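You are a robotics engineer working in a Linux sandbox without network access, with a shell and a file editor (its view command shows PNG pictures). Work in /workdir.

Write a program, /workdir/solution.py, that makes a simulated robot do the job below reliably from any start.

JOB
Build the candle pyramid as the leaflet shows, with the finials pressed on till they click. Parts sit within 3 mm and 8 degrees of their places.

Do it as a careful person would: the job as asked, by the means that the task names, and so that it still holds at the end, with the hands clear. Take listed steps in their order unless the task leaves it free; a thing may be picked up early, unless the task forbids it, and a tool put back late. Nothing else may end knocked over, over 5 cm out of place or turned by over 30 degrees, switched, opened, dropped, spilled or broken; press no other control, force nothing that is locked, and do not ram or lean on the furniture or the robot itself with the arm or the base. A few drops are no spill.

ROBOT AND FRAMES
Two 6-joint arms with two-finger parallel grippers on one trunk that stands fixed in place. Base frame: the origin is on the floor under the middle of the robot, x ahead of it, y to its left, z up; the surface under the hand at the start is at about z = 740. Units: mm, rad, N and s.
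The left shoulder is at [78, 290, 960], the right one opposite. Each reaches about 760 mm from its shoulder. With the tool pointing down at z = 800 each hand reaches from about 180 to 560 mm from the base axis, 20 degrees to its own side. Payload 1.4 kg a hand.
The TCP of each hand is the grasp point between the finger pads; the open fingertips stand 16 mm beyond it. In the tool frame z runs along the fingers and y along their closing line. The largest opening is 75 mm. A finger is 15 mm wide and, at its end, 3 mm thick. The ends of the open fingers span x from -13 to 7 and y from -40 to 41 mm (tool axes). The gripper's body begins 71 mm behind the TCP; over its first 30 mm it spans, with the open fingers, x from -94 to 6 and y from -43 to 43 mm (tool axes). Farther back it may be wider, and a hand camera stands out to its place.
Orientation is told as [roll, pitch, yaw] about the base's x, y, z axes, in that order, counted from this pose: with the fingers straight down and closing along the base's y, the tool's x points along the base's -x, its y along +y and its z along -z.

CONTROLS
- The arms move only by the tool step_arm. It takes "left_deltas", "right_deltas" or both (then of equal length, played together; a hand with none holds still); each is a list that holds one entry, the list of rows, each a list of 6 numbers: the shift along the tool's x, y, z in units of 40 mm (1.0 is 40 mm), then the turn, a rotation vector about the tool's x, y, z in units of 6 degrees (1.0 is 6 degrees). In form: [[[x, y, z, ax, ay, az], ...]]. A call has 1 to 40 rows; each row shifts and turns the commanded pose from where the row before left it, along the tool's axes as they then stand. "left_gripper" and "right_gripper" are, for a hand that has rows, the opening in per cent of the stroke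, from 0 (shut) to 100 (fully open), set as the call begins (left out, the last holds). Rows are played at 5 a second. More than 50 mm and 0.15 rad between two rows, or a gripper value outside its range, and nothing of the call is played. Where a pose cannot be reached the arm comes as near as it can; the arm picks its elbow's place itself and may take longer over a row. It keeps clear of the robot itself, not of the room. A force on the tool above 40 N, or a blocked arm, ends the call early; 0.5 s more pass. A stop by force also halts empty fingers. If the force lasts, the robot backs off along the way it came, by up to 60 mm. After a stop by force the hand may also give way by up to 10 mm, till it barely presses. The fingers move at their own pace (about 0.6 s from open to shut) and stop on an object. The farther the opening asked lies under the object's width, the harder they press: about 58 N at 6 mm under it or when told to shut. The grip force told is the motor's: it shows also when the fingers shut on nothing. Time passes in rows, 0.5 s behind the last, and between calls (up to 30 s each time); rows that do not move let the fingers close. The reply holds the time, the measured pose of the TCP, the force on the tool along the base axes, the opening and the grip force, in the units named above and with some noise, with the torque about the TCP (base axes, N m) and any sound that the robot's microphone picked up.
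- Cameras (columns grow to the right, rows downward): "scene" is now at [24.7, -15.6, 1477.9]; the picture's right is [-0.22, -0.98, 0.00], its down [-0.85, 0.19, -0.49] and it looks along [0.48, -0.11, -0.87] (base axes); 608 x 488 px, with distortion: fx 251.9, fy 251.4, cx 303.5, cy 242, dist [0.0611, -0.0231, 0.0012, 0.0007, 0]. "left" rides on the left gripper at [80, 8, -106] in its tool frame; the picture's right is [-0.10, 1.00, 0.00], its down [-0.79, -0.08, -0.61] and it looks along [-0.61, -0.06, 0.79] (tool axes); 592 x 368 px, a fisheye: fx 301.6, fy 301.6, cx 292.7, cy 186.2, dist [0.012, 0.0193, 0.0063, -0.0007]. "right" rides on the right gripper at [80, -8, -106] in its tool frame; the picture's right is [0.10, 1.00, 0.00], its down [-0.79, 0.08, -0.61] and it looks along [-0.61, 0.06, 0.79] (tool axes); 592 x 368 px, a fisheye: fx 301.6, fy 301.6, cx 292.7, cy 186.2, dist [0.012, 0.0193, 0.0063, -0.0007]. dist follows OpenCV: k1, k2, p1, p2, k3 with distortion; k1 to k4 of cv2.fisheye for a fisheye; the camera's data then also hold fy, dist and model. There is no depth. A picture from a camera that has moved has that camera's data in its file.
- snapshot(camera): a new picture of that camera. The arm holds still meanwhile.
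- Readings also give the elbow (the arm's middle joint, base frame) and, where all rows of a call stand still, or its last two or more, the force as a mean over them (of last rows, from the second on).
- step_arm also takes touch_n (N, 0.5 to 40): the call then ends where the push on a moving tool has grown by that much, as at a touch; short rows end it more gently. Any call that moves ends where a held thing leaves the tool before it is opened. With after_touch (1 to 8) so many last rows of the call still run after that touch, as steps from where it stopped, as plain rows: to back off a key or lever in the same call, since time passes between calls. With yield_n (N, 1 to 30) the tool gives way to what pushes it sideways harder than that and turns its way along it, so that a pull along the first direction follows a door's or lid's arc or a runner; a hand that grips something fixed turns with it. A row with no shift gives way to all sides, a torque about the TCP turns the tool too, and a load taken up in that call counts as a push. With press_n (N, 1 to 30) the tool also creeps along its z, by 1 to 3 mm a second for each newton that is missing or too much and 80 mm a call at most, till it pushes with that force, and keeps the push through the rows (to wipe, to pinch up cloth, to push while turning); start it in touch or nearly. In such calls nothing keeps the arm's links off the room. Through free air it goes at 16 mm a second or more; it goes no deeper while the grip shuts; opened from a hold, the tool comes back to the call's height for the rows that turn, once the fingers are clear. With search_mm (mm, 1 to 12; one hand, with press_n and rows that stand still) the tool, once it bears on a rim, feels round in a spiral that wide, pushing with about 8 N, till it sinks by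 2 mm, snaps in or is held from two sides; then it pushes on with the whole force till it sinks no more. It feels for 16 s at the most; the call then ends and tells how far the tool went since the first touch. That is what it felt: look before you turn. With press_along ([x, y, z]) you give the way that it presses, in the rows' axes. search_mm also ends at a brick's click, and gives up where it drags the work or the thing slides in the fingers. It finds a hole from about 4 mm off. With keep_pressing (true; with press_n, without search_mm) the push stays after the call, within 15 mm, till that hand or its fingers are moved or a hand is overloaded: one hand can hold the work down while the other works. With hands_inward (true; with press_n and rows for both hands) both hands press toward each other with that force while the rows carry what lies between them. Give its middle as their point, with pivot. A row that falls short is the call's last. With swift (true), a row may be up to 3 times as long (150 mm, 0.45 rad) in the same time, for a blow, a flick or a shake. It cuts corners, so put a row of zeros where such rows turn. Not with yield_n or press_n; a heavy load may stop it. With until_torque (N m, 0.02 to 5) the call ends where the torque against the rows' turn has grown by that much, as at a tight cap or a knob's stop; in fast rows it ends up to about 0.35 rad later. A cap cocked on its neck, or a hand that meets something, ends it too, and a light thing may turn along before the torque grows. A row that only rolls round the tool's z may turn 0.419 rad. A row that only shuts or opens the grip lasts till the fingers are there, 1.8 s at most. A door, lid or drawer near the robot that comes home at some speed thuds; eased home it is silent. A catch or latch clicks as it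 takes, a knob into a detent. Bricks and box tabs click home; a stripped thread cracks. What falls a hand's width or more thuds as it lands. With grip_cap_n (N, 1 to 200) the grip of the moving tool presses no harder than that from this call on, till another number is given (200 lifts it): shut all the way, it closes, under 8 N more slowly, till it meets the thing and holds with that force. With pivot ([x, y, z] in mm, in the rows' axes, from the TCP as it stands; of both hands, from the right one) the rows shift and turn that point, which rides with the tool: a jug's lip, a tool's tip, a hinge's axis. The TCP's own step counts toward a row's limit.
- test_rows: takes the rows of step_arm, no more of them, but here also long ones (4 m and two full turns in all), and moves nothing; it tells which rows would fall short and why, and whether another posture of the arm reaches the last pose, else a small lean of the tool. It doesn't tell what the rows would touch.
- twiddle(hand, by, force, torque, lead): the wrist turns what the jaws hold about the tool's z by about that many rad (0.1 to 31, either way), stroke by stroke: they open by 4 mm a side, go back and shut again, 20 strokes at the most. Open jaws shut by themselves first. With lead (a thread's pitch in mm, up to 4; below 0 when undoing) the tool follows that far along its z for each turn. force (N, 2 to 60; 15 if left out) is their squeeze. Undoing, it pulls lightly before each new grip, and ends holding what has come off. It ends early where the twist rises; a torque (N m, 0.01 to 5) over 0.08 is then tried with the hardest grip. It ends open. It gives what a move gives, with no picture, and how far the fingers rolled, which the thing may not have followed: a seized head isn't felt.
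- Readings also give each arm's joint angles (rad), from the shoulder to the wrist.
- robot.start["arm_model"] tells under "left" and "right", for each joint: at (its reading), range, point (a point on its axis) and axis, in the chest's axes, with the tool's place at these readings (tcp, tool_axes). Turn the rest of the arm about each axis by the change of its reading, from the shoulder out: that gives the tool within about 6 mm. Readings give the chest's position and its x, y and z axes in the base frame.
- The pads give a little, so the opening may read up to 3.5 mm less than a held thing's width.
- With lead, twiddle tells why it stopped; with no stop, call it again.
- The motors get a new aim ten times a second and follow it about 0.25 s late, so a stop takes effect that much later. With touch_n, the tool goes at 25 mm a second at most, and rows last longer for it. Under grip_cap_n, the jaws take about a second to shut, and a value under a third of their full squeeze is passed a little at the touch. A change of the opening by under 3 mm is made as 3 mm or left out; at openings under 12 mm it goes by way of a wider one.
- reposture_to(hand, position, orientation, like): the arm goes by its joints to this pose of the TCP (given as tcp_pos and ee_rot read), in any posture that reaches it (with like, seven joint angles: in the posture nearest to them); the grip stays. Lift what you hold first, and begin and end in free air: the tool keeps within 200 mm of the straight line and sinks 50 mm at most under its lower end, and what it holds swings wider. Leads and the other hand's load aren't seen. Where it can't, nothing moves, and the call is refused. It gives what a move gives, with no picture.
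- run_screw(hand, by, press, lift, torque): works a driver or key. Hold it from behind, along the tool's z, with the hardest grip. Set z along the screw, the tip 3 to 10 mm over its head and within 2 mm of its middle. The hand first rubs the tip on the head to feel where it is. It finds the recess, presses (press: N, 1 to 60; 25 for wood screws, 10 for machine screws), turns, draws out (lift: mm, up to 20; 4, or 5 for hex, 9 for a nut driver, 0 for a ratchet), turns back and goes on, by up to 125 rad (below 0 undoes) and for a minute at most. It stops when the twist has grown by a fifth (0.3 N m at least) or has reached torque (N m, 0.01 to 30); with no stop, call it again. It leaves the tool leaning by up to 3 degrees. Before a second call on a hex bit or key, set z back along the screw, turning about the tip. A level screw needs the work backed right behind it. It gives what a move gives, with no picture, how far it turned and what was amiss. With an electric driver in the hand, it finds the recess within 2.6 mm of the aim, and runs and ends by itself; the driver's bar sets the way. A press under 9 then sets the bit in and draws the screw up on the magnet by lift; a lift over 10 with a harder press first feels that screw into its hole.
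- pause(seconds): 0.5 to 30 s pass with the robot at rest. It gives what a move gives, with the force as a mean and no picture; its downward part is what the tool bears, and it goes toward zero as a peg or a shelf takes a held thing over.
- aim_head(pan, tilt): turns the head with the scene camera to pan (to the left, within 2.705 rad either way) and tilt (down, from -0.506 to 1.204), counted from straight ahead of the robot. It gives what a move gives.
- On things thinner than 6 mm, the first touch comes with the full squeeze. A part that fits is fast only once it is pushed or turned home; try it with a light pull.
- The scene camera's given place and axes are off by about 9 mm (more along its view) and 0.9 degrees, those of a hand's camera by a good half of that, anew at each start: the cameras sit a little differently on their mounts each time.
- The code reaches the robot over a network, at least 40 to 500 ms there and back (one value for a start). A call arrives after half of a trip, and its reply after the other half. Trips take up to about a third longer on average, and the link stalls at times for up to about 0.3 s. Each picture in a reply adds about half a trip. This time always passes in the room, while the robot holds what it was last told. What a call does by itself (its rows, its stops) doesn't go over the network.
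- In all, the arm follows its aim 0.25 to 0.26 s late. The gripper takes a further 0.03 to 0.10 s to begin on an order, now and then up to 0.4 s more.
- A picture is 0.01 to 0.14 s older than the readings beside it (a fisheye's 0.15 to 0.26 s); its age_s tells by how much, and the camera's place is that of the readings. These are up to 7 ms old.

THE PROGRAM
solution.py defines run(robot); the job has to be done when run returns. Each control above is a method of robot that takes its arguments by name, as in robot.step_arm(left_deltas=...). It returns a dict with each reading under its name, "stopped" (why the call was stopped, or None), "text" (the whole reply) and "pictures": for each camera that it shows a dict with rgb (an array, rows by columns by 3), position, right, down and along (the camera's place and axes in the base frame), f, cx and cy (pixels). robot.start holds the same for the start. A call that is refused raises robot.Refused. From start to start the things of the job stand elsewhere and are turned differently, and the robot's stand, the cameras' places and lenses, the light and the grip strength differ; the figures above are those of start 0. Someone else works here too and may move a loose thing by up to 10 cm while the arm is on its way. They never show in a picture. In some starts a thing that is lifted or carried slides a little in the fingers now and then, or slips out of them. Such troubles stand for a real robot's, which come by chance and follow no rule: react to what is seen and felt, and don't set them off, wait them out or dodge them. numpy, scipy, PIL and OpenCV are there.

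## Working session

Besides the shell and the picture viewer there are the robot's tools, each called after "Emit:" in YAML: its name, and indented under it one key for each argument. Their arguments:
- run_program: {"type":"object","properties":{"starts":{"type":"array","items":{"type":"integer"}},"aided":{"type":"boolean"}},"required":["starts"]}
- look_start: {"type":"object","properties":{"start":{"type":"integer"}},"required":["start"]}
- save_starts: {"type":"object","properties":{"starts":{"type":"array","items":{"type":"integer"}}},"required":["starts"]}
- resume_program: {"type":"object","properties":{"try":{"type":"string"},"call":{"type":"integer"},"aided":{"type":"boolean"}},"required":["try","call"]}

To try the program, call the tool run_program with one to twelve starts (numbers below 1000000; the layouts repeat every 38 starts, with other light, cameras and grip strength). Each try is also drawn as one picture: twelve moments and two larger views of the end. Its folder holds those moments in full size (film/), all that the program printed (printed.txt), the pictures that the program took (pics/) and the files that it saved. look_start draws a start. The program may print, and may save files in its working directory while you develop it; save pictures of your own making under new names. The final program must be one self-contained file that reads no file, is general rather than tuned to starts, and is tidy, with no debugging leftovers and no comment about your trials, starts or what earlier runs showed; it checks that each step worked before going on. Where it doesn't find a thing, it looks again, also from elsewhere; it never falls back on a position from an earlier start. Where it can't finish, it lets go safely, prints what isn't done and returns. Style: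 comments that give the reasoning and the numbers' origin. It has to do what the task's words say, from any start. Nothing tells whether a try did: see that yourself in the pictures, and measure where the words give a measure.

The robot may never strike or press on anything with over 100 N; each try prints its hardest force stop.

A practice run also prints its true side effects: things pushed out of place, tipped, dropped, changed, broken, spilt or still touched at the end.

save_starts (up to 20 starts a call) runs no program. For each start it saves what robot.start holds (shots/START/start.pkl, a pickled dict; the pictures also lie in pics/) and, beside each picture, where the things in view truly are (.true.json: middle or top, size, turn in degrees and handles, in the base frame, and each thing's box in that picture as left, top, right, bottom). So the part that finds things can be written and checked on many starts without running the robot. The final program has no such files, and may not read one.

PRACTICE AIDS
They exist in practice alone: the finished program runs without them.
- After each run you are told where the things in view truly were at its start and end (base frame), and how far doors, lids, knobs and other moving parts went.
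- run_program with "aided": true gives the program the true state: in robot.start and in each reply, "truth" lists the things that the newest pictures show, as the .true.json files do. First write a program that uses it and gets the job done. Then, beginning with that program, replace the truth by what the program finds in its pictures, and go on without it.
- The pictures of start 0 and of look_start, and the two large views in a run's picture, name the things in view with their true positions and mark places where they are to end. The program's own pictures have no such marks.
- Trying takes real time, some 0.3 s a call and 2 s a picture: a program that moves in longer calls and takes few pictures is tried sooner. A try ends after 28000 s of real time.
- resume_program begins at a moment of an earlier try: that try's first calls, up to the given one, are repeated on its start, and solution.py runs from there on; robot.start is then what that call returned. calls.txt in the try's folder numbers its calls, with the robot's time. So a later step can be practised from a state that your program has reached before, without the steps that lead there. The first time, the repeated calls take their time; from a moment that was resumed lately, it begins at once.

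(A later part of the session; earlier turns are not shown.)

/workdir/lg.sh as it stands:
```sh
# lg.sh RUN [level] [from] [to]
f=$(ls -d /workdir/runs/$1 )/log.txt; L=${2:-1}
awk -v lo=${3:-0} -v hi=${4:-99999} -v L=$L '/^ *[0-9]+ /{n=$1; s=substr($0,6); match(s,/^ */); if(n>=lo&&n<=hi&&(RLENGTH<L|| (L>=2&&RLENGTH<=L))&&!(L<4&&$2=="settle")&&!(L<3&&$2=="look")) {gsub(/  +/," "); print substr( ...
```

View /workdir/tmp/a.png

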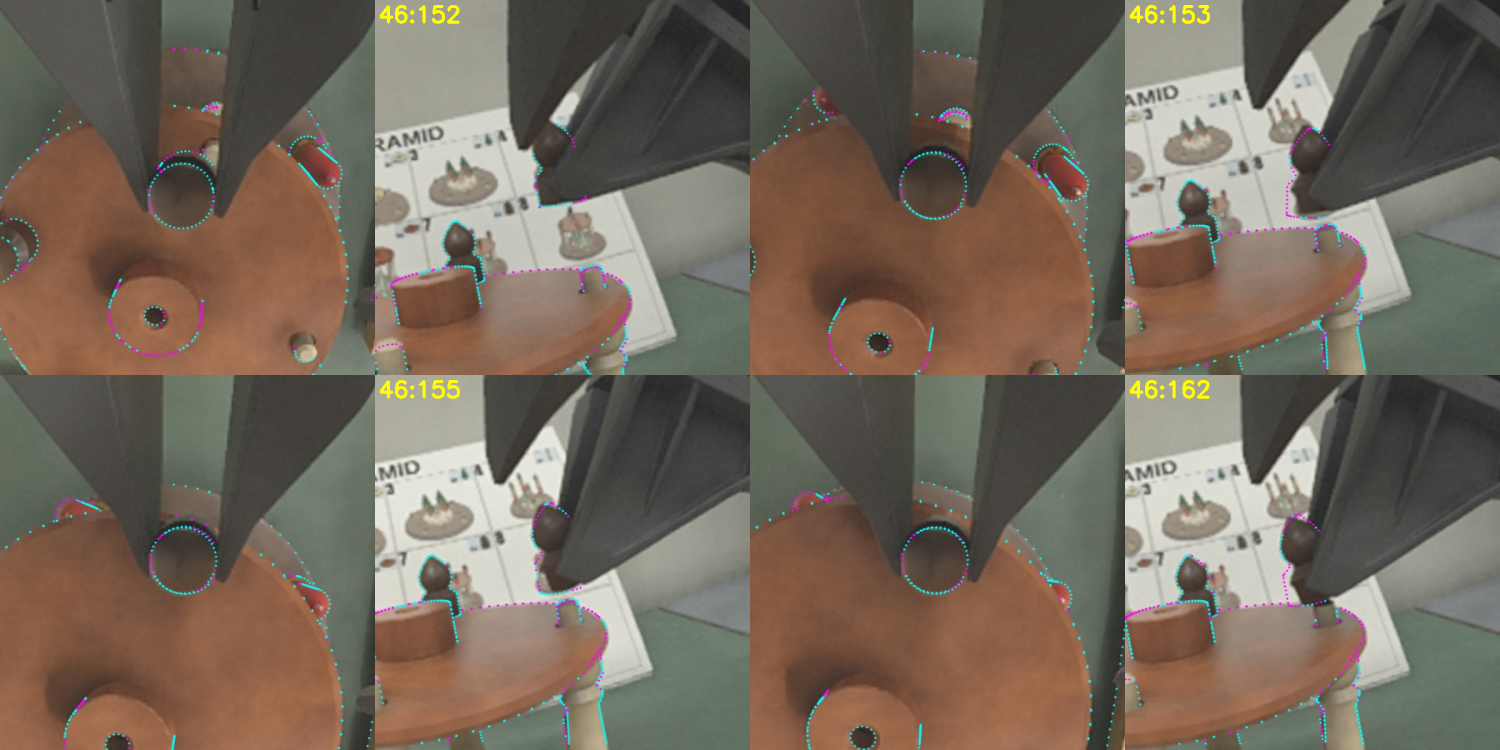

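```bash
cd /workdir && cat src/p3_vision.py
```

```text
# ---------------------------------------------------------------- pictures

def sample(image, pixels):
    """The image between its pixels, at an array of (column, row) pairs with three axes."""
    return cv2.remap(image, pixels.astype(np.float32), None, cv2.INTER_CUBIC, borderMode=cv2.BORDER_REPLICATE)


def tints_of(rgb):
    red, green, blue = cv2.split(cv2.GaussianBlur(np.float32(rgb), (0, 0), 0.8) + 3)
    return [np.log(red / green), np.log(blue / green), np.log((red + green + blue) / 3)]


def bench_tint(rgb):
    """The bench's tint in a picture that shows much of it. Under any cast it is the greenest of the common ones."""
    tints = np.reshape(tints_of(rgb), (3, -1)).T[::47]
    shares = cKDTree(tints[:, :2]).query_ball_point(tints[:, :2], 0.03, return_length=True) / len(tints)
    common = tints[shares >= min(0.015, shares.max())]
    return np.median(common[np.argsort(common[:, :2].sum(1))[:len(tints) // 50]], 0)


class View(Node):
    """One picture, as a node at its camera. Its screens are the hands, as they stood at the time."""

    def __init__(self, picture, local, slack, parent=None):
        super().__init__(local, slack, parent)
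        self.rgb = np.asarray(picture["rgb"], np.uint8)
        self.size = np.array(self.rgb.shape[1::-1])
        self.focal = np.array([picture["f"], picture.get("fy", picture["f"])])
        self.centre = np.array([picture["cx"], picture["cy"]])
        self.lens, self.fisheye = picture["dist"], picture["model"] == "fisheye"
        self.bench, self.shade, self.screens = picture["bench"], np.zeros((1, 1), np.float32), []
        self.balance()

    def screen_with(self, things):
        self.screens = [Thing(thing.shape, inverse(self.pose) @ thing.pose, FIXED, self) for thing in things]

    def clear_of(self, things):
        """A mask of the pixels that none of the things covers."""
        mask = np.ones(self.rgb.shape[:2], np.uint8)
        for thing in things:
            pose = inverse(self.pose) @ thing.pose
            for points in thing.shape.skins:
                points = moved(pose, points)
                if (points[:, 2] > 0).sum() > 2:
                    cv2.fillConvexPoly(mask, cv2.convexHull(np.int32(self.pixels(points[points[:, 2] > 0]) + 0.5)), 0)
        return cv2.erode(mask, np.ones((5, 5)), borderValue=0)

    def pixels(self, points):
        """Where points, given in the camera's frame, are in the picture."""
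        k = self.lens
        if self.fisheye:
            off_axis = np.hypot(points[..., 0], points[..., 1]) + 1e-9
            angle = np.arctan2(off_axis, points[..., 2]).clip(None, 1.6)
            u = angle ** 2
            flat = points[..., :2] * (angle * np.polyval([*k[::-1], 1], u) / off_axis)[..., None]
        else:
            x, y = np.moveaxis(points[..., :2] / points[..., 2:].clip(1), -1, 0)
            u = (x * x + y * y).clip(None, 3.5)
            gain = np.polyval([k[4], k[1], k[0], 1], u)
            flat = np.stack([x * gain + 2 * k[2] * x * y + k[3] * (u + 2 * x * x),
                             y * gain + 2 * k[3] * x * y + k[2] * (u + 2 * y * y)], -1)
        return flat * self.focal + self.centre

    def project(self, points):
        return self.pixels(moved(inverse(self.pose), points))

    def shows(self, pixels, border=3):
        return ((pixels > border) & (pixels < self.size - 1 - border)).all(-1)

    def tints(self):
        """For each pixel the three numbers of its colour, and how much shade lies on the bench near it."""
        return cv2.merge([*tints_of(self.rgb), cv2.resize(self.shade, self.rgb.shape[1::-1])])

    def balance(self):
        """Finds the bench's tint in this picture, starting from the camera's usual one, and the shade on it."""
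        tints = self.tints()[2::4, 2::4]
        for width in (0.07, 0.05, 0.04):
            near = np.linalg.norm(tints[..., :2] - self.bench[:2], axis=2) < width
            if near.mean() > 0.02:
                self.bench = np.r_[np.median(tints[near, :2], 0), np.percentile(tints[near, 2], 70)]
        near = np.linalg.norm(tints[..., :2] - self.bench[:2], axis=2) < 0.12
        total, weight = (cv2.GaussianBlur(near * value, (0, 0), 2.5) for value in (self.bench[2] - tints[..., 2], 1.0))
        self.shade = np.float32(total / (weight + 0.05)).clip(0)

    def likeness(self, colour, tints=None):
        """How well each pixel goes with the colour, lit or shaded, from 0 to 1."""
        model, tints = np.float32(COLOURS[colour]), self.tints() if tints is None else tints
        off = tints[..., :3] - np.float32(self.bench) - model[:3]
        off[..., 2] += np.clip(-off[..., 2], 0, tints[..., 3])
        return 1 / (1 + (((off / model[3:]) ** 2).sum(-1) / 6) ** 3)

    def contrast(self):
        """Brightness and two colour differences, since shading changes the latter less."""
        mix = np.float32([[1 / 3, 1 / 3, 1 / 3], [1, -1, 0], [0.35, 0.35, -0.7]])
        return cv2.GaussianBlur(cv2.transform(self.rgb.astype(np.float32), mix), (0, 0), 0.6)


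class Fit:
    """Lays a shape's outline over the edges in a picture.

    It leaves the pose in the camera's frame, the information matrix of that pose, and the
    quality: about the share of the outline that has an edge with the right colour inside.
    """
    EDGE_NOISE = 0.7    # px; well over one edge's scatter, as neighbouring points err alike
    SHADED = 165.0      # so near the camera a thing is in the hand's shade
    FEWEST = 12

    def __init__(self, view, shape, guess, covariance, screens):
        self.view, self.shape, self.guess, self.pose, self.screens = view, shape, guess, guess, screens
        self.contrast, self.tints = view.contrast(), view.tints()
        self.covariance = covariance + 1e-10 * np.eye(6)
        self.information, self.pull = np.zeros((6, 6)), np.zeros(6)
        self.quality = 0.0
        if self.draw() and self.search(1.0) > 6 and self.draw():
            self.search(0.25)
        for reach in (3.0, 2.0, 1.5):
            if self.draw():
                self.refine(reach)
        self.contrast = self.tints = None

    def draw(self):
        """Works out the visible outline in pixels and how a twist of the shape moves it."""
        view, pose = self.view, self.pose
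        spacing = 2.5 * np.linalg.norm(moved(pose, self.shape.middle)) / view.focal[0]
        rows = self.shape.outline(inverse(pose)[:3, 3], spacing)
        whole = max(len(rows), 1)
        rows = rows[view.shows(view.pixels(moved(pose, rows[:, :3])))]
        for shape, into in self.screens:
            rows = rows[~shape.hides(moved(into @ pose, rows[:, :3]), into[:3, 3], 1.0)]
        self.count, self.share = len(rows), len(rows) / whole
        points = rows[:, :3]
        self.pixels = view.pixels(moved(pose, points))
        by_shift = (view.pixels(moved(pose, points[:, None] + 0.01 * np.eye(3))) - self.pixels[:, None]) / 0.01
        by_shift = by_shift.transpose(0, 2, 1)
        self.flow = np.concatenate([by_shift, np.cross(points[:, None], by_shift)], -1)
        along, out = (np.einsum("nij,nj->ni", by_shift, rows[:, k:k + 3]) for k in (3, 6))
        across = unit(along[:, ::-1] * [1, -1])
        self.normals = across * np.sign((across * out).sum(1, keepdims=True))
        # Spinning a turned part about its own axis leaves its outline where it is.
        self.flow[np.abs(np.cross(points, rows[:, 6:9])[:, 2]) < 1e-6, :, 5] = 0
        self.colours, self.worth = rows[:, 9].astype(int), np.ones(self.count)
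        if self.shape.is_small:
            # Where a part stands out only against itself, as a tree's tiers do, no clear edge can be expected.
            eye, beside = inverse(pose)[:3, 3], points + unit(rows[:, 6:9])
            self.worth -= 0.8 * self.shape.hides(2 * beside - eye, eye, 0)
        return self.count >= self.FEWEST

    def search(self, scale):
        """Tries many poses, ever closer around the best ones; returns how far in px it looked."""
        pick = slice(None, None, self.count // 160 + 1)
        pixels, normals, colours = self.pixels[pick], self.normals[pick], self.colours[pick]
        root = np.linalg.cholesky(self.covariance) * scale
        flow = self.flow[pick] @ root
        spread, axes = np.linalg.eigh(np.einsum("nij,nik->jk", flow, flow) / len(flow))
        spread, flow = np.sqrt(spread.clip(1e-9)), np.float32(flow @ axes)
        if spread.max() < 0.6:
            return 0
        low = np.maximum(pixels.min(0) - 4 * spread.max() - 8, 0).astype(int)
        high = np.minimum(pixels.max(0) + 4 * spread.max() + 8, self.view.size).astype(int)
        window = np.s_[low[1]:high[1], low[0]:high[0]]
        contrast = self.contrast[window]
        dx, dy = (cv2.Sobel(contrast, -1, *order, scale=1 / 8) for order in ((1, 0), (0, 1)))
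        edges = [self.strength(np.linalg.norm(dx * np.float32(x) + dy * np.float32(y), axis=2), contrast[..., 0])
                 for x, y, _ in level(np.arange(8) * np.pi / 8)]
        edges = [np.maximum(edge - 0.6 * edges[k - 4], 0) for k, edge in enumerate(edges)]
        kinds, kind = np.unique(colours, return_inverse=True)
        fills = [self.view.likeness(COLOUR_NAMES[k], self.tints[window]) for k in kinds]
        slant = np.round(bearing(normals) * 8 / np.pi).astype(int) % 8
        random = np.random.default_rng(0)
        best, blur, width = np.zeros((1, 6)), np.clip(spread.max() / 3, 1, 8), np.full(6, 1.4)
        while blur > 0.6:
            size = np.ones((int(blur) // 2 * 2 + 1,) * 2)
            maps = np.stack([cv2.GaussianBlur(cv2.dilate(edge, size), (0, 0), 0.7 * blur) for edge in edges]
                            + [cv2.GaussianBlur(fill, (0, 0), 0.7 * blur) for fill in fills])

            def read(layer, at):
                at = np.clip(at + np.float32(0.5 - low), 0, np.float32(high - low - 1)).astype(np.int32)
                return maps[layer, at[..., 1], at[..., 0]].mean(1)

            for _ in range(2):
                tries = np.r_[best, best[random.integers(len(best), size=600)] + random.normal(size=(600, 6)) * width]
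                at = np.float32(pixels) + (flow @ np.float32(tries.T)).transpose(2, 0, 1)
                step = np.float32(normals * (1 + 0.6 * blur))
                score = read(slant, at) + 0.8 * read(8 + kind, at - step) - 0.5 * read(8 + kind, at + step)
                best = tries[np.argsort(0.004 * (tries ** 2).sum(1) - score)[:8]]
                width = np.minimum(0.7 * blur / spread, 0.5)
            blur /= 1.8
        self.pose = self.pose @ twist(root @ axes @ (best[0] * (spread > 0.3)))
        return spread.max()

    @staticmethod
    def strength(slope, brightness):
        """From 0 to 1; half at a step per px of about three times the grain."""
        ratio = (slope / (1.5 + 0.03 * brightness)) ** 2
        return ratio / (1 + ratio)

    def refine(self, reach):
        """One robust least-squares step toward the nearest clear edges within the reach (px)."""
        offsets = np.arange(-4.5, 4.6, 0.5)
        spots = self.pixels[:, None] + offsets[:, None] * self.normals[:, None]
        sideways = (self.normals[:, ::-1] * [1, -1])[:, None]
        strips = np.mean([sample(self.contrast, spots + sideways * s) for s in (-0.9, 0, 0.9)], 0)
        slope = np.linalg.norm(strips[:, 2:] - strips[:, :-2], axis=2)
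        before, here, after, offsets = slope[:, :-2], slope[:, 1:-1], slope[:, 2:], offsets[2:-2]
        merit = here * ((here >= before) & (here > after)) * np.exp(-(offsets / reach) ** 2 / 2)
        peak = np.arange(self.count), merit.argmax(1)
        bend = np.minimum(before + after - 2 * here, -1e-6)
        self.gaps = offsets[peak[1]] + ((before - after) / bend)[peak].clip(-1, 1) / 4
        inside = sample(self.tints, (self.pixels + (self.gaps[:, None].clip(-1, 1) - 1.8) * self.normals)[:, None])[:, 0]
        fill = np.zeros(self.count)
        for k in np.unique(self.colours):
            fill[self.colours == k] = self.view.likeness(COLOUR_NAMES[k], inside[self.colours == k])
        under_hand = np.linalg.norm(moved(self.pose, self.shape.middle)) < self.SHADED
        fill += (1 - fill) * (inside[:, 3] - 0.2 + under_hand).clip(0, 0.6)    # deep shade shows little of a colour
        clear = self.strength(here[peak], strips[:, 9, 0]) * (merit[peak] > 0)
        # A seventh unknown lets the whole outline swell, as blur and gloss make it do.
        rates = np.c_[np.einsum("ni,nij->nj", self.normals, self.flow), np.ones(self.count)]
        prior = np.zeros((7, 7))
        prior[:6, :6], prior[6, 6] = np.linalg.inv(self.covariance), 1 / 0.3 ** 2
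        drift, step = np.r_[twist_of(inverse(self.guess) @ self.pose), 0], np.zeros(7)
        for _ in range(4):
            self.weights = clear * (0.3 + 0.7 * fill) / (1 + ((self.gaps - rates @ step) / (0.4 * reach)) ** 4)
            weighted = rates.T * self.weights / self.EDGE_NOISE ** 2
            step = np.linalg.solve(weighted @ rates + prior, weighted @ self.gaps - prior @ drift)
        normal, pull = weighted @ rates, weighted @ (self.gaps - rates[:, :6] @ step[:6])
        swell = normal[:6, 6] / (normal[6, 6] + prior[6, 6])
        self.information, self.pull = normal[:6, :6] - np.outer(swell, normal[6, :6]), pull[:6] - swell * pull[6]
        self.pose = self.pose @ twist(step[:6])
        close = clear / (1 + (self.gaps - rates @ step) ** 4)
        self.quality = np.average(close * (0.25 + 0.75 * fill), weights=self.worth)


def screens_of(view, thing, others):
    """What may hide some of the thing, each shape with the camera's pose in its frame."""
    eye, sight = view.place, thing.middle - view.place
    screens = []
    for other in others + view.screens:
        middle = other.middle - eye
        share = np.clip(middle @ sight / (sight @ sight), 0, 1)
        near = np.linalg.norm(middle - share * sight) < other.shape.reach + share * thing.shape.reach
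        if near and other not in (thing, *thing.members):
            screens.append((other.shape, inverse(other.pose) @ view.pose))
    return screens


def unhidden(points, eye, others):
    """The share of the points that can be seen from the eye."""
    seen, sight = np.ones(len(points), bool), points.mean(0) - eye
    for other in others:
        if np.linalg.norm(np.cross(other.middle - eye, unit(sight))) < other.shape.reach + np.ptp(points, axis=0).max():
            into = inverse(other.pose)
            seen &= ~other.shape.hides(moved(into, points), moved(into, eye), 0.5)
    return seen.mean()


def visible(view, thing, others):
    """The share of the thing that the view should show."""
    points = thing.shape.skin[::len(thing.shape.skin) // 30 + 1]
    points = moved(inverse(view.pose) @ thing.pose, points)
    seen = view.shows(view.pixels(points), 6)
    for shape, into in screens_of(view, thing, others) if seen.any() else ():
        seen &= ~shape.hides(moved(into, points), into[:3, 3], -0.5)
    return seen.mean()


GOOD = 0.42


def measure(pairs, others):
    """Fits each (view, thing) pair in turn and lets all nodes that they hang on take up the misfit.

    This is a Kalman filter over the nodes' slack. It returns the fits; poor ones change nothing.
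    """
    nodes = list(dict.fromkeys(node for view, thing in pairs for node in view.chain() + thing.chain()))
    covariance = np.diag(np.ravel([node.slack for node in nodes]) ** 2)
    fits = []
    for view, thing in pairs:
        into = inverse(thing.pose)
        rates = np.hstack([adjoint(into @ node.slack_frame()) * ((node in thing.chain()) - (node in view.chain()))
                           for node in nodes])
        spread = rates @ covariance @ rates.T
        fit = Fit(view, thing.shape, inverse(into @ view.pose), spread, screens_of(view, thing, others))
        fits.append(fit)
        if fit.quality > GOOD:
            gain = covariance @ rates.T @ np.linalg.inv(np.eye(6) + fit.information @ spread)
            steps = gain @ (fit.information @ twist_of(inverse(fit.guess) @ fit.pose) + fit.pull)
            covariance = covariance - gain @ fit.information @ rates @ covariance
            covariance = (covariance + covariance.T) / 2
            for node, step in zip(nodes, steps.reshape(-1, 6)):
                node.adjust(step)
    return fits


GRID_STEP = 4.0
GRID = np.stack(np.meshgrid(np.arange(120, 900, GRID_STEP), np.arange(-520, 580, GRID_STEP), TABLE, indexing="ij"), -1)[:, :, 0]


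def probes(shape, pose):
    """Points in a posed shape and points beside it, as rows of (point, number of its colour, weight)."""
    random, count = np.random.default_rng(0), max(40, int(shape.reach))
    points = random.uniform(shape.skin.min(0), shape.skin.max(0), (40 * count, 3))
    depths = np.array([solid.distance(points) for solid in shape.solids])
    within = np.flatnonzero(depths.min(0) < 0)[:count]
    colours = np.array([COLOUR_NAMES.index(solid.colour) for solid in shape.solids])[depths.argmin(0)[within]]
    inside, skin = moved(pose, points[within]), moved(pose, shape.skin)
    around = random.uniform(skin.min(0) - 16, skin.max(0) + 16, (15 * count, 3))[:, :2]
    around = around[np.abs(cKDTree(skin[:, :2]).query(around)[0] - 13) < 3][:count]
    nearest = cKDTree(inside[:, :2]).query(around, 8)[1][np.arange(len(around)), np.arange(len(around)) % 8]
    return np.r_[np.c_[inside, colours, np.full(len(inside), 1 / len(inside))],
                 np.c_[around, inside[nearest, 2], colours[nearest], np.full(len(around), -1 / len(around))]]


class Evidence:
    """How well several pictures agree on a colour in the space over the bench, known things left out."""

    def __init__(self, views, known):
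        self.views, self.layers, self.likenesses = views, {}, {}
        self.masks = [np.float32(view.clear_of(view.screens + known)) for view in views]

    def slices(self, colour, height):
        """For each picture, over the grid at that height: the likeness where it is seen, and whether it is."""
        if colour not in self.likenesses:
            self.likenesses[colour] = [cv2.merge([view.likeness(colour) * mask, mask])
                                       for view, mask in zip(self.views, self.masks)]
        return np.array([cv2.remap(image, np.float32(view.project(GRID + UP * height)), None, cv2.INTER_LINEAR)
                         for view, image in zip(self.views, self.likenesses[colour])])

    def layer(self, colour, height):
        if (colour, height) not in self.layers:
            total = self.slices(colour, height).sum(0)
            self.layers[colour, height] = total[..., 0] / (total[..., 1] + 0.1 * len(self.views))
        return self.layers[colour, height]

    def likely_poses(self, shape, rests):
        """The places where the colours go best with the shape in one of its resting poses, best first."""
        poses, scores = [], []
        for rest in rests:
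            period = 360 if tilt_of(rest) > 0.1 else 360 // shape.repeats if shape.repeats == 2 else 1
            rows = probes(shape, rest)
            for rotation in turn_z(np.arange(0, period, 30 if shape.reach < 45 else 10) * DEG):
                cells = np.round(rows[:, :3] @ rotation.T / GRID_STEP).astype(int)[:, :2]
                poses.append(frame(rotation=rotation) @ rest)
                scores.append(sum(np.float32(weight) * np.roll(self.layer(COLOUR_NAMES[int(colour)], 10 * max(round(z / 10), 1) - 1),
                                                   -cell, (0, 1)) for cell, (z, colour, weight) in zip(cells, rows[:, 2:])))
        best, which = np.max(scores, 0), np.argmax(scores, 0)
        peaks = np.argwhere((best == ndimage.maximum_filter(best, 7)) & (best > max(0.1, 0.3 * best.max())))
        return [(best[i, j], shifted(poses[which[i, j]], GRID[i, j])) for i, j in sorted(peaks, key=lambda at: -best[tuple(at)])]
```

```bash
cd /workdir && for s in 57 44; do n=$(grep -m1 "has slid" runs/041_start$s/log.txt | awk '{print $1}'); bash lg.sh 041_start$s 3 $((n-45)) $((n+12)) | tail -22 | cut -c1-120; echo; done; for s in 11 33 44 63; do grep -B7 "does not get to" runs/041_start$s/log.txt | cut -c1-120; echo; done
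```

```text
 859 push 8 [-4.44 -3.35 -5.11]
 860 HEARD snap None
 860 push 12 [-5.99 -3.87 -9.05]
 866 look 134 ba56 cr61 pi80 fi83 | ba68 cr68 pi80 fi78 arm [-0.1 0.6 -0. ]
 866 RESULT [-0. -0.02 -0. ] 0.37
 866 fallen tr42 tr42 tr42 tr42 pi42 pi42 pi42 pi42 ca42 ca42 ca42 ca42
 867 CHECKPOINT finial t=1636 cpu=239 mem=370
 867 FETCH finial for [446.27 126.7 880.07] cost 6.06
 867 pick [ 444.52 -111.44 748.42] tilt 95 left 2.68 [ 0.76 -0.06 -0.64]
 877 look 135 ba63 fi63 arm [ 0.3 0.5 -1.2]
 881 look 136 ba57 fi49 arm [1.2 0.2 0.8]
 881 at grasp [-0.43 0.13 -1.23]
 882 opening 16.60 18.00 [-6.42 -0.4 17.94]
 884 look 137 ba59 fi61 arm [ 0.5 -0.2 -0.1]
 884 deliver SEAT [445.13 126.83 895.36] 2.06 [ 0.47 0.48 -0.74]
 888 observer [ 110.04 -190.6 46.78] 0.04 491 71
 891 look 138 va87 wi91 ba62 cr72 fi61 | ba55 cr40 pi0 fi36 arm [-0.7 2.7 -0.4]
 891 TROUBLE the finial has slid in the fingers
 893 TROUBLE there is no place for the part as it is held
 893 TROUBLE there is no place for the part as it is held
 893 deliver station [344.08 -4.17 756.57] 0.85 [ 0.35 -0.35 -0.87]
 897 look 139 ba66 fi61 arm [-0. -0.1 1.1]

 665 look 106 va91 ba80 pi71 pi95 pi70 cr71 | pi71 pi82 pi72 pi80 cr53 arm [-0. -0.4 -0.2]
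 665 seen [-0.45 0.16 -3.47]
 666 lowered [1.15 1.21 1.1 ]
 671 look 107 va90 pi73 pi75 pi86 cr74 | pi69 pi80 pi70 pi78 cr59 arm [ 0.2 -0.2 0.9]
 671 RESULT [ 0.28 0.26 -1.5 ] 0.47
 671 fallen tr42 tr42 tr42 tr42 pi42 pi42 pi42 pi42 ca42 ca42 ca42 ca42
 672 CHECKPOINT crown t=1289 cpu=220 mem=325
 672 FETCH finial for [524.57 -0.33 879.77] cost 11.11
 672 pick [ 238.17 -219.89 748.5 ] tilt 95 left 5.26 [ 0.27 -0.72 -0.64]
 678 look 108 fi74 arm [ 2.3 -1.2 0.9]
 681 look 109 lo65 fi54 arm [ 1.6 -1. -1.6]
 683 at grasp [-0.17 0.49 -0.3 ]
 684 opening 16.70 18.00 [-5.58 5.49 18.18]
 686 look 110 lo86 fi61 arm [-1. -0.6 0.5]
 686 deliver SEAT [524.82 -0.18 895.14] 5.17 [-0. -0.7 -0.72]
 693 observer [ 56.96 -212.58 46.78] 0.18 583 381
 696 look 111 lo84 ba67 cr72 fi76 | va83 ba49 cr53 pi28 fi59 arm [ 2. -1. 0.4]
 696 TROUBLE the finial has slid in the fingers
 699 TROUBLE there is no place for the part as it is held
 699 TROUBLE there is no place for the part as it is held
 699 deliver station [425.64 259.88 757.09] 0.88 [ 0.5 -0. -0.87]
 703 look 112 va70 ba67 fi78 arm [ 0.2 1.2 -1.8]

1356     settle 1 [ 0.71 -0.07  0.4 ] [ 0.37  0.57 -0.12]
1360 FETCH finial for [496.71  -4.61 880.05] cost 4.25
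1360   pick [ 484.   -256.    748.43] tilt 95 right 2.16 [ 0.   -0.34 -0.94]
1363   look 169 fi73 arm [-2.5  2.  -1. ]
1364     settle 1 [ 0.86 -1.35  1.01] [0.02 0.12 0.13]
1366   look 170 fi44 arm [-0.5  0.7  0.3]
1379     settle 12 [-4.96 -2.14 -3.13] [-1.3  -1.44  0.62]
1379 TROUBLE the right arm does not get to where it is sent

 169   look 24 va74 ba65 tu73 tr70 | cr70 lo94 ba67 tu68 tr70 arm [-0.1 -0.2  0.4]
 169 RESULT [-0.14 -0.6   0.37] 0.37
 169   fallen tr72 tr72
 171 CHECKPOINT tree t=411 cpu=135 mem=355
 171 FETCH tree for [530.82 156.19 764.57] cost 3.92
 171   pick [449.55 362.66 767.17] tilt 0 left 1.59 [-0.22  0.26 -0.94]
 188     settle 13 [-6.71  0.58  2.12] [-0.08 -1.81 -0.1 ]
 188 TROUBLE the left arm does not get to where it is sent
--
 908 RESULT [-0.1  -0.17 -0.07] 0.49
 908   fallen tr42 tr42 tr42 tr80 pi42 pi42 pi42 pi42 ca42 ca42 ca42 ca42
 909 CHECKPOINT finial t=1924 cpu=238 mem=355
 909 FETCH finial for [568.38 181.48 878.98] cost 7.27
 909   pick [ 477.22 -186.98  748.39] tilt 95 left 3.17 [ 0.67 -0.38 -0.64]
 911   pin right [-0.04 -1.47  1.94 -1.27  1.56  1.63] None
 927     settle 13 [ -2.75   5.22 -11.06] [-0.1  -0.09 -0.12]
 927 TROUBLE the left arm does not get to where it is sent

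 744   pick [427.21 256.61 756.45] tilt 64 left 1.57 [ 0.31  0.06 -0.95]
 746     settle 1 [-0.72  1.09 -1.35] [ 0.2  -0.32 -0.28]
 748   look 113 va83 fi57 arm [ 1.  -0.3 -1.1]
 748 TROUBLE the finial lies otherwise than it seemed
 749 FETCH finial for [525.51  -1.09 879.73] cost 14.35
 749   pick [ 443.18 -197.18  748.41] tilt 95 right 11.42 [-0.34 -0.05 -0.94]
 764     settle 13 [-7.48 -1.86  4.68] [ 0.42 -2.01  0.14]
 764 TROUBLE the right arm does not get to where it is sent
 765 FETCH finial for [525.51  -1.09 879.73] cost 14.35
 765   pick [ 443.18 -197.18  748.41] tilt 95 right 11.42 [-0.34 -0.05 -0.94]
 767   look 114 ba71 lo85 fi75 arm [3.8 3.8 2.9]
 781     settle 13 [-7.08 -1.16  4.26] [ 0.55 -1.82  0.04]
 781 TROUBLE the right arm does not get to where it is sent

 805     settle 4 [ 1.06 -0.66  0.43] [0.2  0.56 0.44]
 805    at grasp [-1.06  0.66 -0.43]
 806    opening 16.60 18.00 [ 6.62 -1.   18.99]
 808   look 124 lo86 ba73 fi76 arm [ 0.8 -0.8 -0.2]
 808   deliver SEAT [624.99 -16.14 894.68] 9.36 [ 0.62  0.3  -0.73]
 824     settle 13 [ 5.41  1.75 11.13] [-0.19  0.37  0.01]
 839     settle 13 [2.77 0.94 7.4 ] [ 0.06 -0.13 -0.03]
 839 TROUBLE the right arm does not get to where it is sent
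```

```bash
cd /workdir && sed -n '/^class Arm/,$p' src/p4_arm.py
```

```text
class Arm(Node):
    """One arm. As a node it is the true pose of its tool, as well as that is known.

    A joint moves only while its aim leads it by more than its friction allows. So a joint that
    is to move gets that lead, and one that is to stay gets too little, which locks it. What is
    read is the motor, which has play; so a locked motor is still held to a known side of its play.
    """
    STIFFNESS = np.array([80, 80, 80, 10, 10, 10]) * 1000.0     # N mm / rad, from pushes on the bench
    FRICTION = np.array([13.5, 26, 19, 22, 22, 17]) / 1000      # the usual lead at which a joint begins to move
    HOLD = np.array([0.6, 0, 0, 0.25, 0.5, 0.5])                # of the friction; weight does it for the others
    LOADED = np.array([0, 0.88, 0.7, 0.3, 0, 0])                # how friction grows with the weight's lever
    GIVE = 0.25                                                 # mm / N by which the readings sink under a push
    SCATTER = 0.6                                               # mm by which the robot misses each new aim

    def __init__(self, robot, name):
        super().__init__(np.eye(4), sigmas(2.5, 2, 0.3, 0.3))
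        self.robot, self.name, self.side = robot, name, 1 if name == "left" else -1
        self.calibration = Calibration(self.side, np.zeros(len(Calibration.SIZES)))
        # The camera's nominal seat, as the robot's description gives it.
        self.mount = frame([80, 8 * self.side, -106], turn_z((90 + 5.6 * self.side) * DEG) @ turn_x(-37.66 * DEG))
        self.fingers = [Thing(shape, np.eye(4), FIXED, self) for shape in FINGERS]
        self.hand = self.fingers + [Thing(PALM, np.eye(4), FIXED, self)]
        self.parked = np.array([0.7 * self.side, 0.1, 1.65, 1.2, 0, 0])
        self.held, self.grip_width = None, 0.0
        self.trim = np.eye(4)
        self.sense = np.ones(6)     # to which side of its play each motor is held
        # For each joint: the lead at which it rests unloaded, and the further lead that friction takes.
        self.leads = np.c_[np.zeros(6), self.FRICTION]
        self.doubt = np.tile(np.diag([0.005, 0.005]) ** 2, (6, 1, 1))
        self.read(robot.start)
        self.aim, self.aim_known = self.motors, False

    def motors_in(self, reply):
        """The joint readings, sharpened with the tool's pose, which is told in finer steps."""
        told, flip = reply[self.name + "_joint angles"], -self.side
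        angles = np.array([flip * told[0], told[1], told[3], told[4], flip * (told[5] - np.pi / 2), flip * told[6]])
        rotation = Rotation.from_euler("xyz", reply[self.name + "_ee_rot"]).as_matrix() @ attitude(0, 0)
        pose = frame(np.subtract(reply[self.name + "_tcp_pos"], [60, 300 * self.side, 960]), rotation)
        misfits = twist_of(inverse(pose) @ tool_pose(angles + 1e-5 * np.eye(7, 6))) / np.repeat([0.1, 0.001], 3)
        rates = np.r_[(misfits[:6] - misfits[6]).T / 1e-5, np.eye(6) / 0.0006]
        return angles - np.linalg.lstsq(rates, np.r_[misfits[6], np.zeros(6)], rcond=None)[0]

    def read(self, reply):
        self.motors, self.readings = self.motors_in(reply), reply[self.name + "_joint angles"]
        self.opening = reply[self.name + "_opening"]
        for side, finger in zip((-1, 1), self.fingers):
            finger.local = frame([0, side * self.opening / 2, 0])
        self.local = self.pose_at(self.angles)

    @property
    def angles(self):
        return self.motors - self.calibration.play * self.sense

    def body(self):
        """The parts of the robot's body that hide the near bench from this hand's camera."""
        middle = self.calibration.root + [-60, -300 * self.side, TABLE - 960]
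        return ([Thing(PEDESTAL, frame(middle + [60, y, 0]), FIXED) for y in (-300, 300)]
                + [Thing(PLATE, frame(middle + [0, y, 0]), FIXED) for y in range(-300, 301, 100)])

    def is_parked(self):
        return np.abs(self.angles - self.parked).max() < 0.1

    def pose_at(self, angles):
        pose = self.calibration.pose(angles)
        return frame(pose[..., :3, 3] + self.trim[:3, 3], self.trim[:3, :3] @ pose[..., :3, :3])

    def angles_at(self, pose):
        return self.calibration.angles(frame(pose[..., :3, 3] - self.trim[:3, 3], self.trim[:3, :3].T @ pose[..., :3, :3]))

    def keep_trim(self):
        """Keeps what a look has changed in the tool's pose, for the moves near here."""
        plain = self.calibration.pose(self.angles)
        self.trim = frame(self.local[:3, 3] - plain[:3, 3], self.local[:3, :3] @ plain[:3, :3].T)

    def drop_trim(self):
        self.trim = np.eye(4)
        self.local = self.pose_at(self.angles)

    def rates(self, point):
        """How a point that rides with the tool moves with each joint, in mm / rad."""
        places = moved(self.pose_at(self.angles + 1e-5 * np.eye(6)), moved(inverse(self.pose), point)[None])
        return (places[:, 0] - point).T / 1e-5

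    def play(self, aims, opening=None):
        """Sends aims for the joints as rows, split where a row would be over the robot's limits."""
        rows = [self.aim]
        for aim in np.clip(aims, LOWEST + 0.003, HIGHEST - 0.003):
            rows.extend(between(rows[-1], aim, strides(rows[-1], aim, 48, 0.145)))
        poses = tool_pose(np.array(rows))
        deltas = (twist_of(inverse(poses[:-1]) @ poses[1:]) / np.repeat([40, 6 * DEG], 3)).round(7)
        grip = {} if opening is None else {self.name + "_gripper": float(np.clip(opening / 0.75, 0, 100))}
        for first in range(0, len(deltas), 40):
            reply = self.robot.step_arm(**{self.name + "_deltas": [deltas[first:first + 40].tolist()]}, **grip)
            if self.held and self.held.shape is FINIAL and re.search("snap|click", str(reply.get("heard"))):
                self.held.clicked = True
            if reply.get("heard") or reply["stopped"] or "short by" in reply["text"]: note(" HEARD", reply.get("heard"), reply["stopped"], *re.findall(r"row \d+:.*", reply["text"])[:1])  #DEV
            self.read(reply)
            self.check_rows(reply, rows[first:])
        self.aim = rows[-1]

    def check_rows(self, reply, rows):
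        """Raises if the robot has not played all rows, after working out where that has left its aim."""
        short = re.search(r"row (\d+): [^;]*; short by ([\d.]+) mm and ([\d.]+) rad", reply["text"])
        if reply["stopped"] or "as far as the arm can" in reply["text"] and not short:
            self.aim = self.motors.copy()
        elif short:
            start, end = rows[int(short[1]) - 1:][:2]
            # The shortfall is told in whole millimetres and degrees.
            length = np.linalg.norm(twist_of(inverse(tool_pose(start)) @ tool_pose(end)).reshape(2, 3), axis=1) / [1, DEG]
            self.aim = end + (start - end) * min(length @ [float(short[2]), float(short[3]) / DEG] / (length @ length + 1e-9), 1)
        else:
            return
        self.aim_known = False
        raise Stopped(f"the {self.name} arm stopped: {reply['stopped'] or 'a row fell short'}")

    def pin_aim(self):
        """Tells the robot the aim outright. Rows are only steps, so an error in where they begin would stay for good."""
        pose = shifted(tool_pose(self.aim), [60, 300 * self.side, 960])
        orientation = Rotation.from_matrix(pose[:3, :3] @ attitude(0, 0)).as_euler("xyz")
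        with contextlib.suppress(self.robot.Refused):
            reply = self.robot.reposture_to(hand=self.name, position=pose[:3, 3].tolist(),
                                            orientation=orientation.tolist(), like=list(self.readings))
            note("  pin", self.name, (self.motors_in(reply) - self.motors) * 1000, reply["stopped"])  #DEV
            self.read(reply)
            self.aim_known = not reply["stopped"]

    def scatter(self):
        """By how much each joint misses: its share of the robot's scatter, and its own stick and slip."""
        steps = tool_angles(shifted(tool_pose(self.angles), 0.01 * np.eye(3))) - self.angles
        return np.hypot(np.linalg.norm(steps, axis=0) * self.SCATTER / 0.01, 0.0015)

    def follow(self, path, opening=None, learn=True):
        """Moves the joints through a path, a row to each point. Contact would spoil the learning."""
        start = here = self.angles
        if leeway(np.array(path)).min() < min(leeway(start), 0) - 0.01:
            raise Trouble(f"the {self.name} arm does not reach")
        if self.held and self.held.clicked and np.any(path != start):
            raise Trouble(f"the {self.held.shape.name} has snapped on early")
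        rest, hold, way, aims = self.leads[:, 0], self.HOLD * self.sense, np.zeros(6), []
        for goal in path:
            way = np.where(np.abs(goal - here) > 0.001, np.sign(goal - here), way)
            here = np.where(way * (goal - here) > 0, goal, here)
            friction = self.leads[:, 1] * self.loading(here)
            if not aims:
                # A first row takes up the play and most of the friction, so that all joints set off together.
                aims.append(start + rest + friction * np.where(way, 0.75 * way, hold))
            aims.append(here + rest + friction * np.where(way, way, hold))
        self.play(aims + [aims[-1], here + rest + friction * hold], opening)
        self.doubt += np.diag([0.002, 0.003]) ** 2 * (np.abs(here - start).max() + 0.03)
        if learn:
            self.learn(aims[-1], way * self.loading(here))

    def loading(self, angles):
        return 1 + self.LOADED * weight_levers(angles)

    def learn(self, aim, way):
        """A Kalman step on the leads of the joints that have just been sent that way."""
        scatter = self.scatter()
        for joint in np.flatnonzero(way):
            rate = np.array([1, way[joint]])
            spread = np.sqrt(rate @ self.doubt[joint] @ rate + scatter[joint] ** 2)
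            gain = self.doubt[joint] @ rate / spread ** 2
            error = np.clip(aim[joint] - self.angles[joint] - rate @ self.leads[joint], -3 * spread, 3 * spread)
            self.doubt[joint] -= np.outer(gain, rate @ self.doubt[joint])
            if way[joint] * self.HOLD[joint] * self.sense[joint] < 0 < way[joint] * error:
                # Falling short says nothing of the friction here: with too much of it, the hold pulls the joint back.
                gain = np.array([gain @ rate, 0])
            self.leads[joint] += gain * error
            if abs(error) > 2.5 * spread:   # if that comes again, it is learnt faster
                self.doubt[joint] += np.diag([0.002, 0.003]) ** 2
        self.leads[:, 1] = self.leads[:, 1].clip(0.35 * self.FRICTION, 2 * self.FRICTION)

    def sweep(self, goal, opening=None):
        """Moves briskly to a set of joint angles. There the motors are held the way they bear the hand's weight."""
        if not self.aim_known:
            self.pin_aim()
        start = self.angles
        heights = moved(tool_pose(goal + self.calibration.zeros + 1e-3 * np.eye(7, 6)), np.array([[-25, 0, -100]]))[:, 0, 2]
        self.sense = np.where(heights[:6] > heights[6] - 1e-9, 1, -1)
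        shares = np.cumsum([0.35, 0.7] + [1] * max(strides(start, goal, 36, 0.11) - 2, 0) + [0.65, 0.3, 0.1])
        self.follow(start + (goal - start) * shares[:, None] / shares[-1], opening)

    def glide(self, goal, stride=10.0, **options):
        """Moves the tool in a straight line, by that many mm a row, and eases in at the end."""
        step = twist_of(inverse(self.pose) @ goal)
        shares = np.cumsum([1] * int(max(np.linalg.norm(step[:3]) / stride, np.linalg.norm(step[3:]) / 0.05)) + [0.7, 0.3])
        path = self.angles_at(self.pose @ np.array([twist(step * share / shares[-1]) for share in shares]))
        # A joint with hardly any way to go would stray farther than that, so it stays locked.
        self.follow(np.where(np.abs(path - self.angles).max(0) < 0.004, self.angles, path), **options)

    def settle(self, goal, point, within, along=1.3, askew=1.2 * DEG):
        """Nudges the tool till a point that rides with it is within so many mm of where the goal puts it.

        Along the shoulder's arc it may be off by more, since the shoulder is what lowers it in the end.
        """
        point, boost, leads, misses = moved(inverse(self.pose), point), np.zeros(6), self.leads.copy(), []
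        for attempt in range(14):
            miss = moved(goal, point) - moved(self.pose, point)
            tilt = turn_vector(self.pose[:3, :3] @ goal[:3, :3].T)
            misses.append(miss)
            if attempt > 2 and miss[2] < -1.5 and np.linalg.norm(miss) > 3 + 2 * np.ptp(misses[-4:], axis=0).max():
                # It rests on something, and what it has learnt from that is wrong.
                self.leads = leads
                self.relax()
                break
            if attempt < 8 and (np.linalg.norm(tilt) > 1.3 * askew or np.linalg.norm(miss) > 6):
                self.follow(between(self.angles, self.angles_at(goal), 3))
                continue
            # The more nudges have missed, the likelier the next one makes it worse.
            arc, enough = unit(self.rates(moved(self.pose, point))[:, 1]), within * (1 + (attempt / 10) ** 3)
            if np.linalg.norm(np.cross(miss, arc)) < enough and abs(miss @ arc) < max(enough, along):
                break
            step, before = self.nudge(goal, moved(self.pose, point), within, along, askew), self.angles
            self.follow(between(before, before + step + np.sign(step) * boost, 2))
            boost = np.where(np.abs(self.angles - before) < 0.0007, boost + 0.0008, 0) * (step != 0)
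        note("    settle", attempt, miss, tilt / DEG)  #DEV
        if np.linalg.norm(moved(goal, point) - moved(self.pose, point)) > 6:
            raise Trouble(f"the {self.name} arm does not get to where it is sent")

    def nudge(self, goal, point, within, along, askew):
        """The step of the shoulder and two more joints that mends the miss with the least scatter and tilt."""
        miss, rates = moved(goal @ inverse(self.pose), point) - point, self.rates(point)
        tilt, arc = turn_vector(self.pose[:3, :3] @ goal[:3, :3].T), unit(rates[:, 1])
        axes = turn_vector(self.pose_at(self.angles + 1e-5 * np.eye(6))[:, :3, :3] @ self.pose[:3, :3].T) / 1e-5
        levers = np.linalg.norm(np.cross(rates.T, arc), axis=1)
        scatter, choices = self.scatter() * np.hypot(levers, 0.3 * arc @ rates), []
        for pair in itertools.combinations((0, 2, 3, 4, 5), 2):
            step = np.zeros(6)
            step[[1, *pair]] = np.linalg.lstsq(rates[:, [1, *pair]], miss, rcond=1e-6)[0]
            step[np.abs(step) * levers < 0.6 * within] = 0
            rest = (miss - rates @ step) @ arc
            step[1] = rest / np.linalg.norm(rates[:, 1])
            cost = (scatter[step != 0] ** 2).sum() + ((miss - rates @ step) ** 2).sum()
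            cost += (np.linalg.norm(tilt + step @ axes) / askew) ** 4 + 100 * (leeway(self.angles + step) < 0)
            step[1] *= abs(rest) > 0.7 * along
            choices.append((cost, np.sign(step) * np.maximum(np.abs(step), 0.0011)))
        return min(choices, key=lambda choice: choice[0])[1]

    def dip(self, depth, point):
        """Lowers the point by the shoulder alone, since one joint cannot stray from its arc."""
        self.follow(between(self.angles, self.angles - np.eye(6)[1] * depth / self.rates(point)[2, 1], 3), learn=False)

    def relax(self):
        self.follow([self.angles], learn=False)

    def grip(self, opening):
        self.play([self.aim] * 4, opening)

    def push(self, force, point, stir=0.0):
        """Pushes down at a point with that force, through the joints' stiffness.

        A small sideways force that goes round once helps a peg off the chamfer that it rests on.
        """
        forces = np.r_[stir * level(np.arange(8 * (stir > 0)) * 45 * DEG), np.zeros((1, 3))] - force * UP
        leads = forces @ self.rates(point) / self.STIFFNESS
        friction = self.leads[:, 1] * self.loading(self.angles)
        aims = self.motors + self.leads[:, 0] + leads + np.clip(leads, -friction, friction)
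        self.play(np.r_[between(self.aim, aims[0], 4), aims[1:]])
```

```bash
cd /workdir && cat tr.py; python tr.py 041_start44 1 750 765 | cut -c1-190
```

```text
"""tr.py RUN ARM FROM TO: per call, joint changes (mrad) and leads at the last moving row"""
import sys; A=sys.argv[1:]
exec(open('/workdir/st.py').read())
run,k,lo,hi=A[0],int(A[1]),int(A[2]),int(A[3]); b,L=state(run,lo); a=b.arms[k]; C=commanded(L,a); prev=None
print('leads',(a.leads.T*1000).round().astype(int).tolist(),'sense',a.sense)
f=lambda v:' '.join('%4d'%x for x in np.round(v*1000))
for i in range(lo,hi+1):
    if i in C:
        q=a.motors_in(L[i][2])
        if prev is None: print('q',q,'scatter',(setto(b,L,i),a.scatter()*1000)[1]); prev=q; p0=np.array(L[i][2][a.name+'_tcp_pos'])
        print(i,'%2d'%len(C[i]),'dq',f(q-prev),'| lead',f(C[i][-2]-q),'| p',(np.array(L[i][2][a.name+'_tcp_pos'])-p0).round(1).tolist()); prev=q
leads [[1, -14, -1, 1, 4, 0], [10, 25, 16, 20, 26, 14]] sense [ 1 -1 -1 -1  1  1]
q [ 0.26  0.97  0.95  1.44 -0.01  0.05] scatter [1.97 3.8  6.87 3.95 1.53 1.95]
750 18 dq    0    0    0    0    0    0 | lead    9   20   -6   56  -17   13 | p [0.0, 0.0, 0.0]
751  6 dq   -5    0    4    1    5    0 | lead  -16  -41   21   65   25    4 | p [-0.4, -3.0, -0.5]
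752  6 dq    5    0    8    1    5    0 | lead    7  -43   17   75   21    4 | p [-2.6, -2.4, -1.6]
753  6 dq   -6    1   -1    0    0    0 | lead  -12  -46    2   85  -19    5 | p [-2.1, -4.8, -1.9]
754  6 dq    3   -1    0    0   -1    0 | lead   10  -47   18   87  -20    4 | p [-2.3, -3.6, -1.6]
755  6 dq    1   -2    2    0   -1   -1 | lead    9  -47   17   87  -21    6 | p [-2.6, -3.1, -1.2]
756  6 dq    1   -3    1    0    0    1 | lead    4  -45    0   87  -22   13 | p [-2.6, -2.8, -0.3]
757  6 dq    0    1   -1    0    0    0 | lead    4  -12    2   87  -23    4 | p [-2.6, -2.7, -0.4]
758  6 dq    0    0    0    0    0    0 | lead    4  -11    1   87  -24    4 | p [-2.6, -2.6, -0.4]
759  5 dq   -1    0    0    0    0   -1 | lead    5  -11    1   87  -11    6 | p [-2.6, -2.7, -0.5]
760  5 dq    1    0    0    0    0    0 | lead    3  -11    1   87  -11    4 | p [-2.7, -2.5, -0.4]
761  5 dq    0    0    0    0    0    0 | lead    4  -11    1   87  -11    4 | p [-2.7, -2.5, -0.4]
762  5 dq    0    0    0    0    0    0 | lead    4  -11    1   87  -11    4 | p [-2.7, -2.5, -0.4]
763  5 dq    0    0    0    0    0    0 | lead    4  -11    1   87  -11    4 | p [-2.7, -2.5, -0.4]
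764  5 dq    0    0    0    0    0    0 | lead    4  -11    1   87  -11    4 | p [-2.7, -2.5, -0.4]
765 18 dq -954 -877  701 -202   -4  -53 | lead  -20  -27    7  -31  -23  -14 | p [-157.5, -288.4, 136.3]
```

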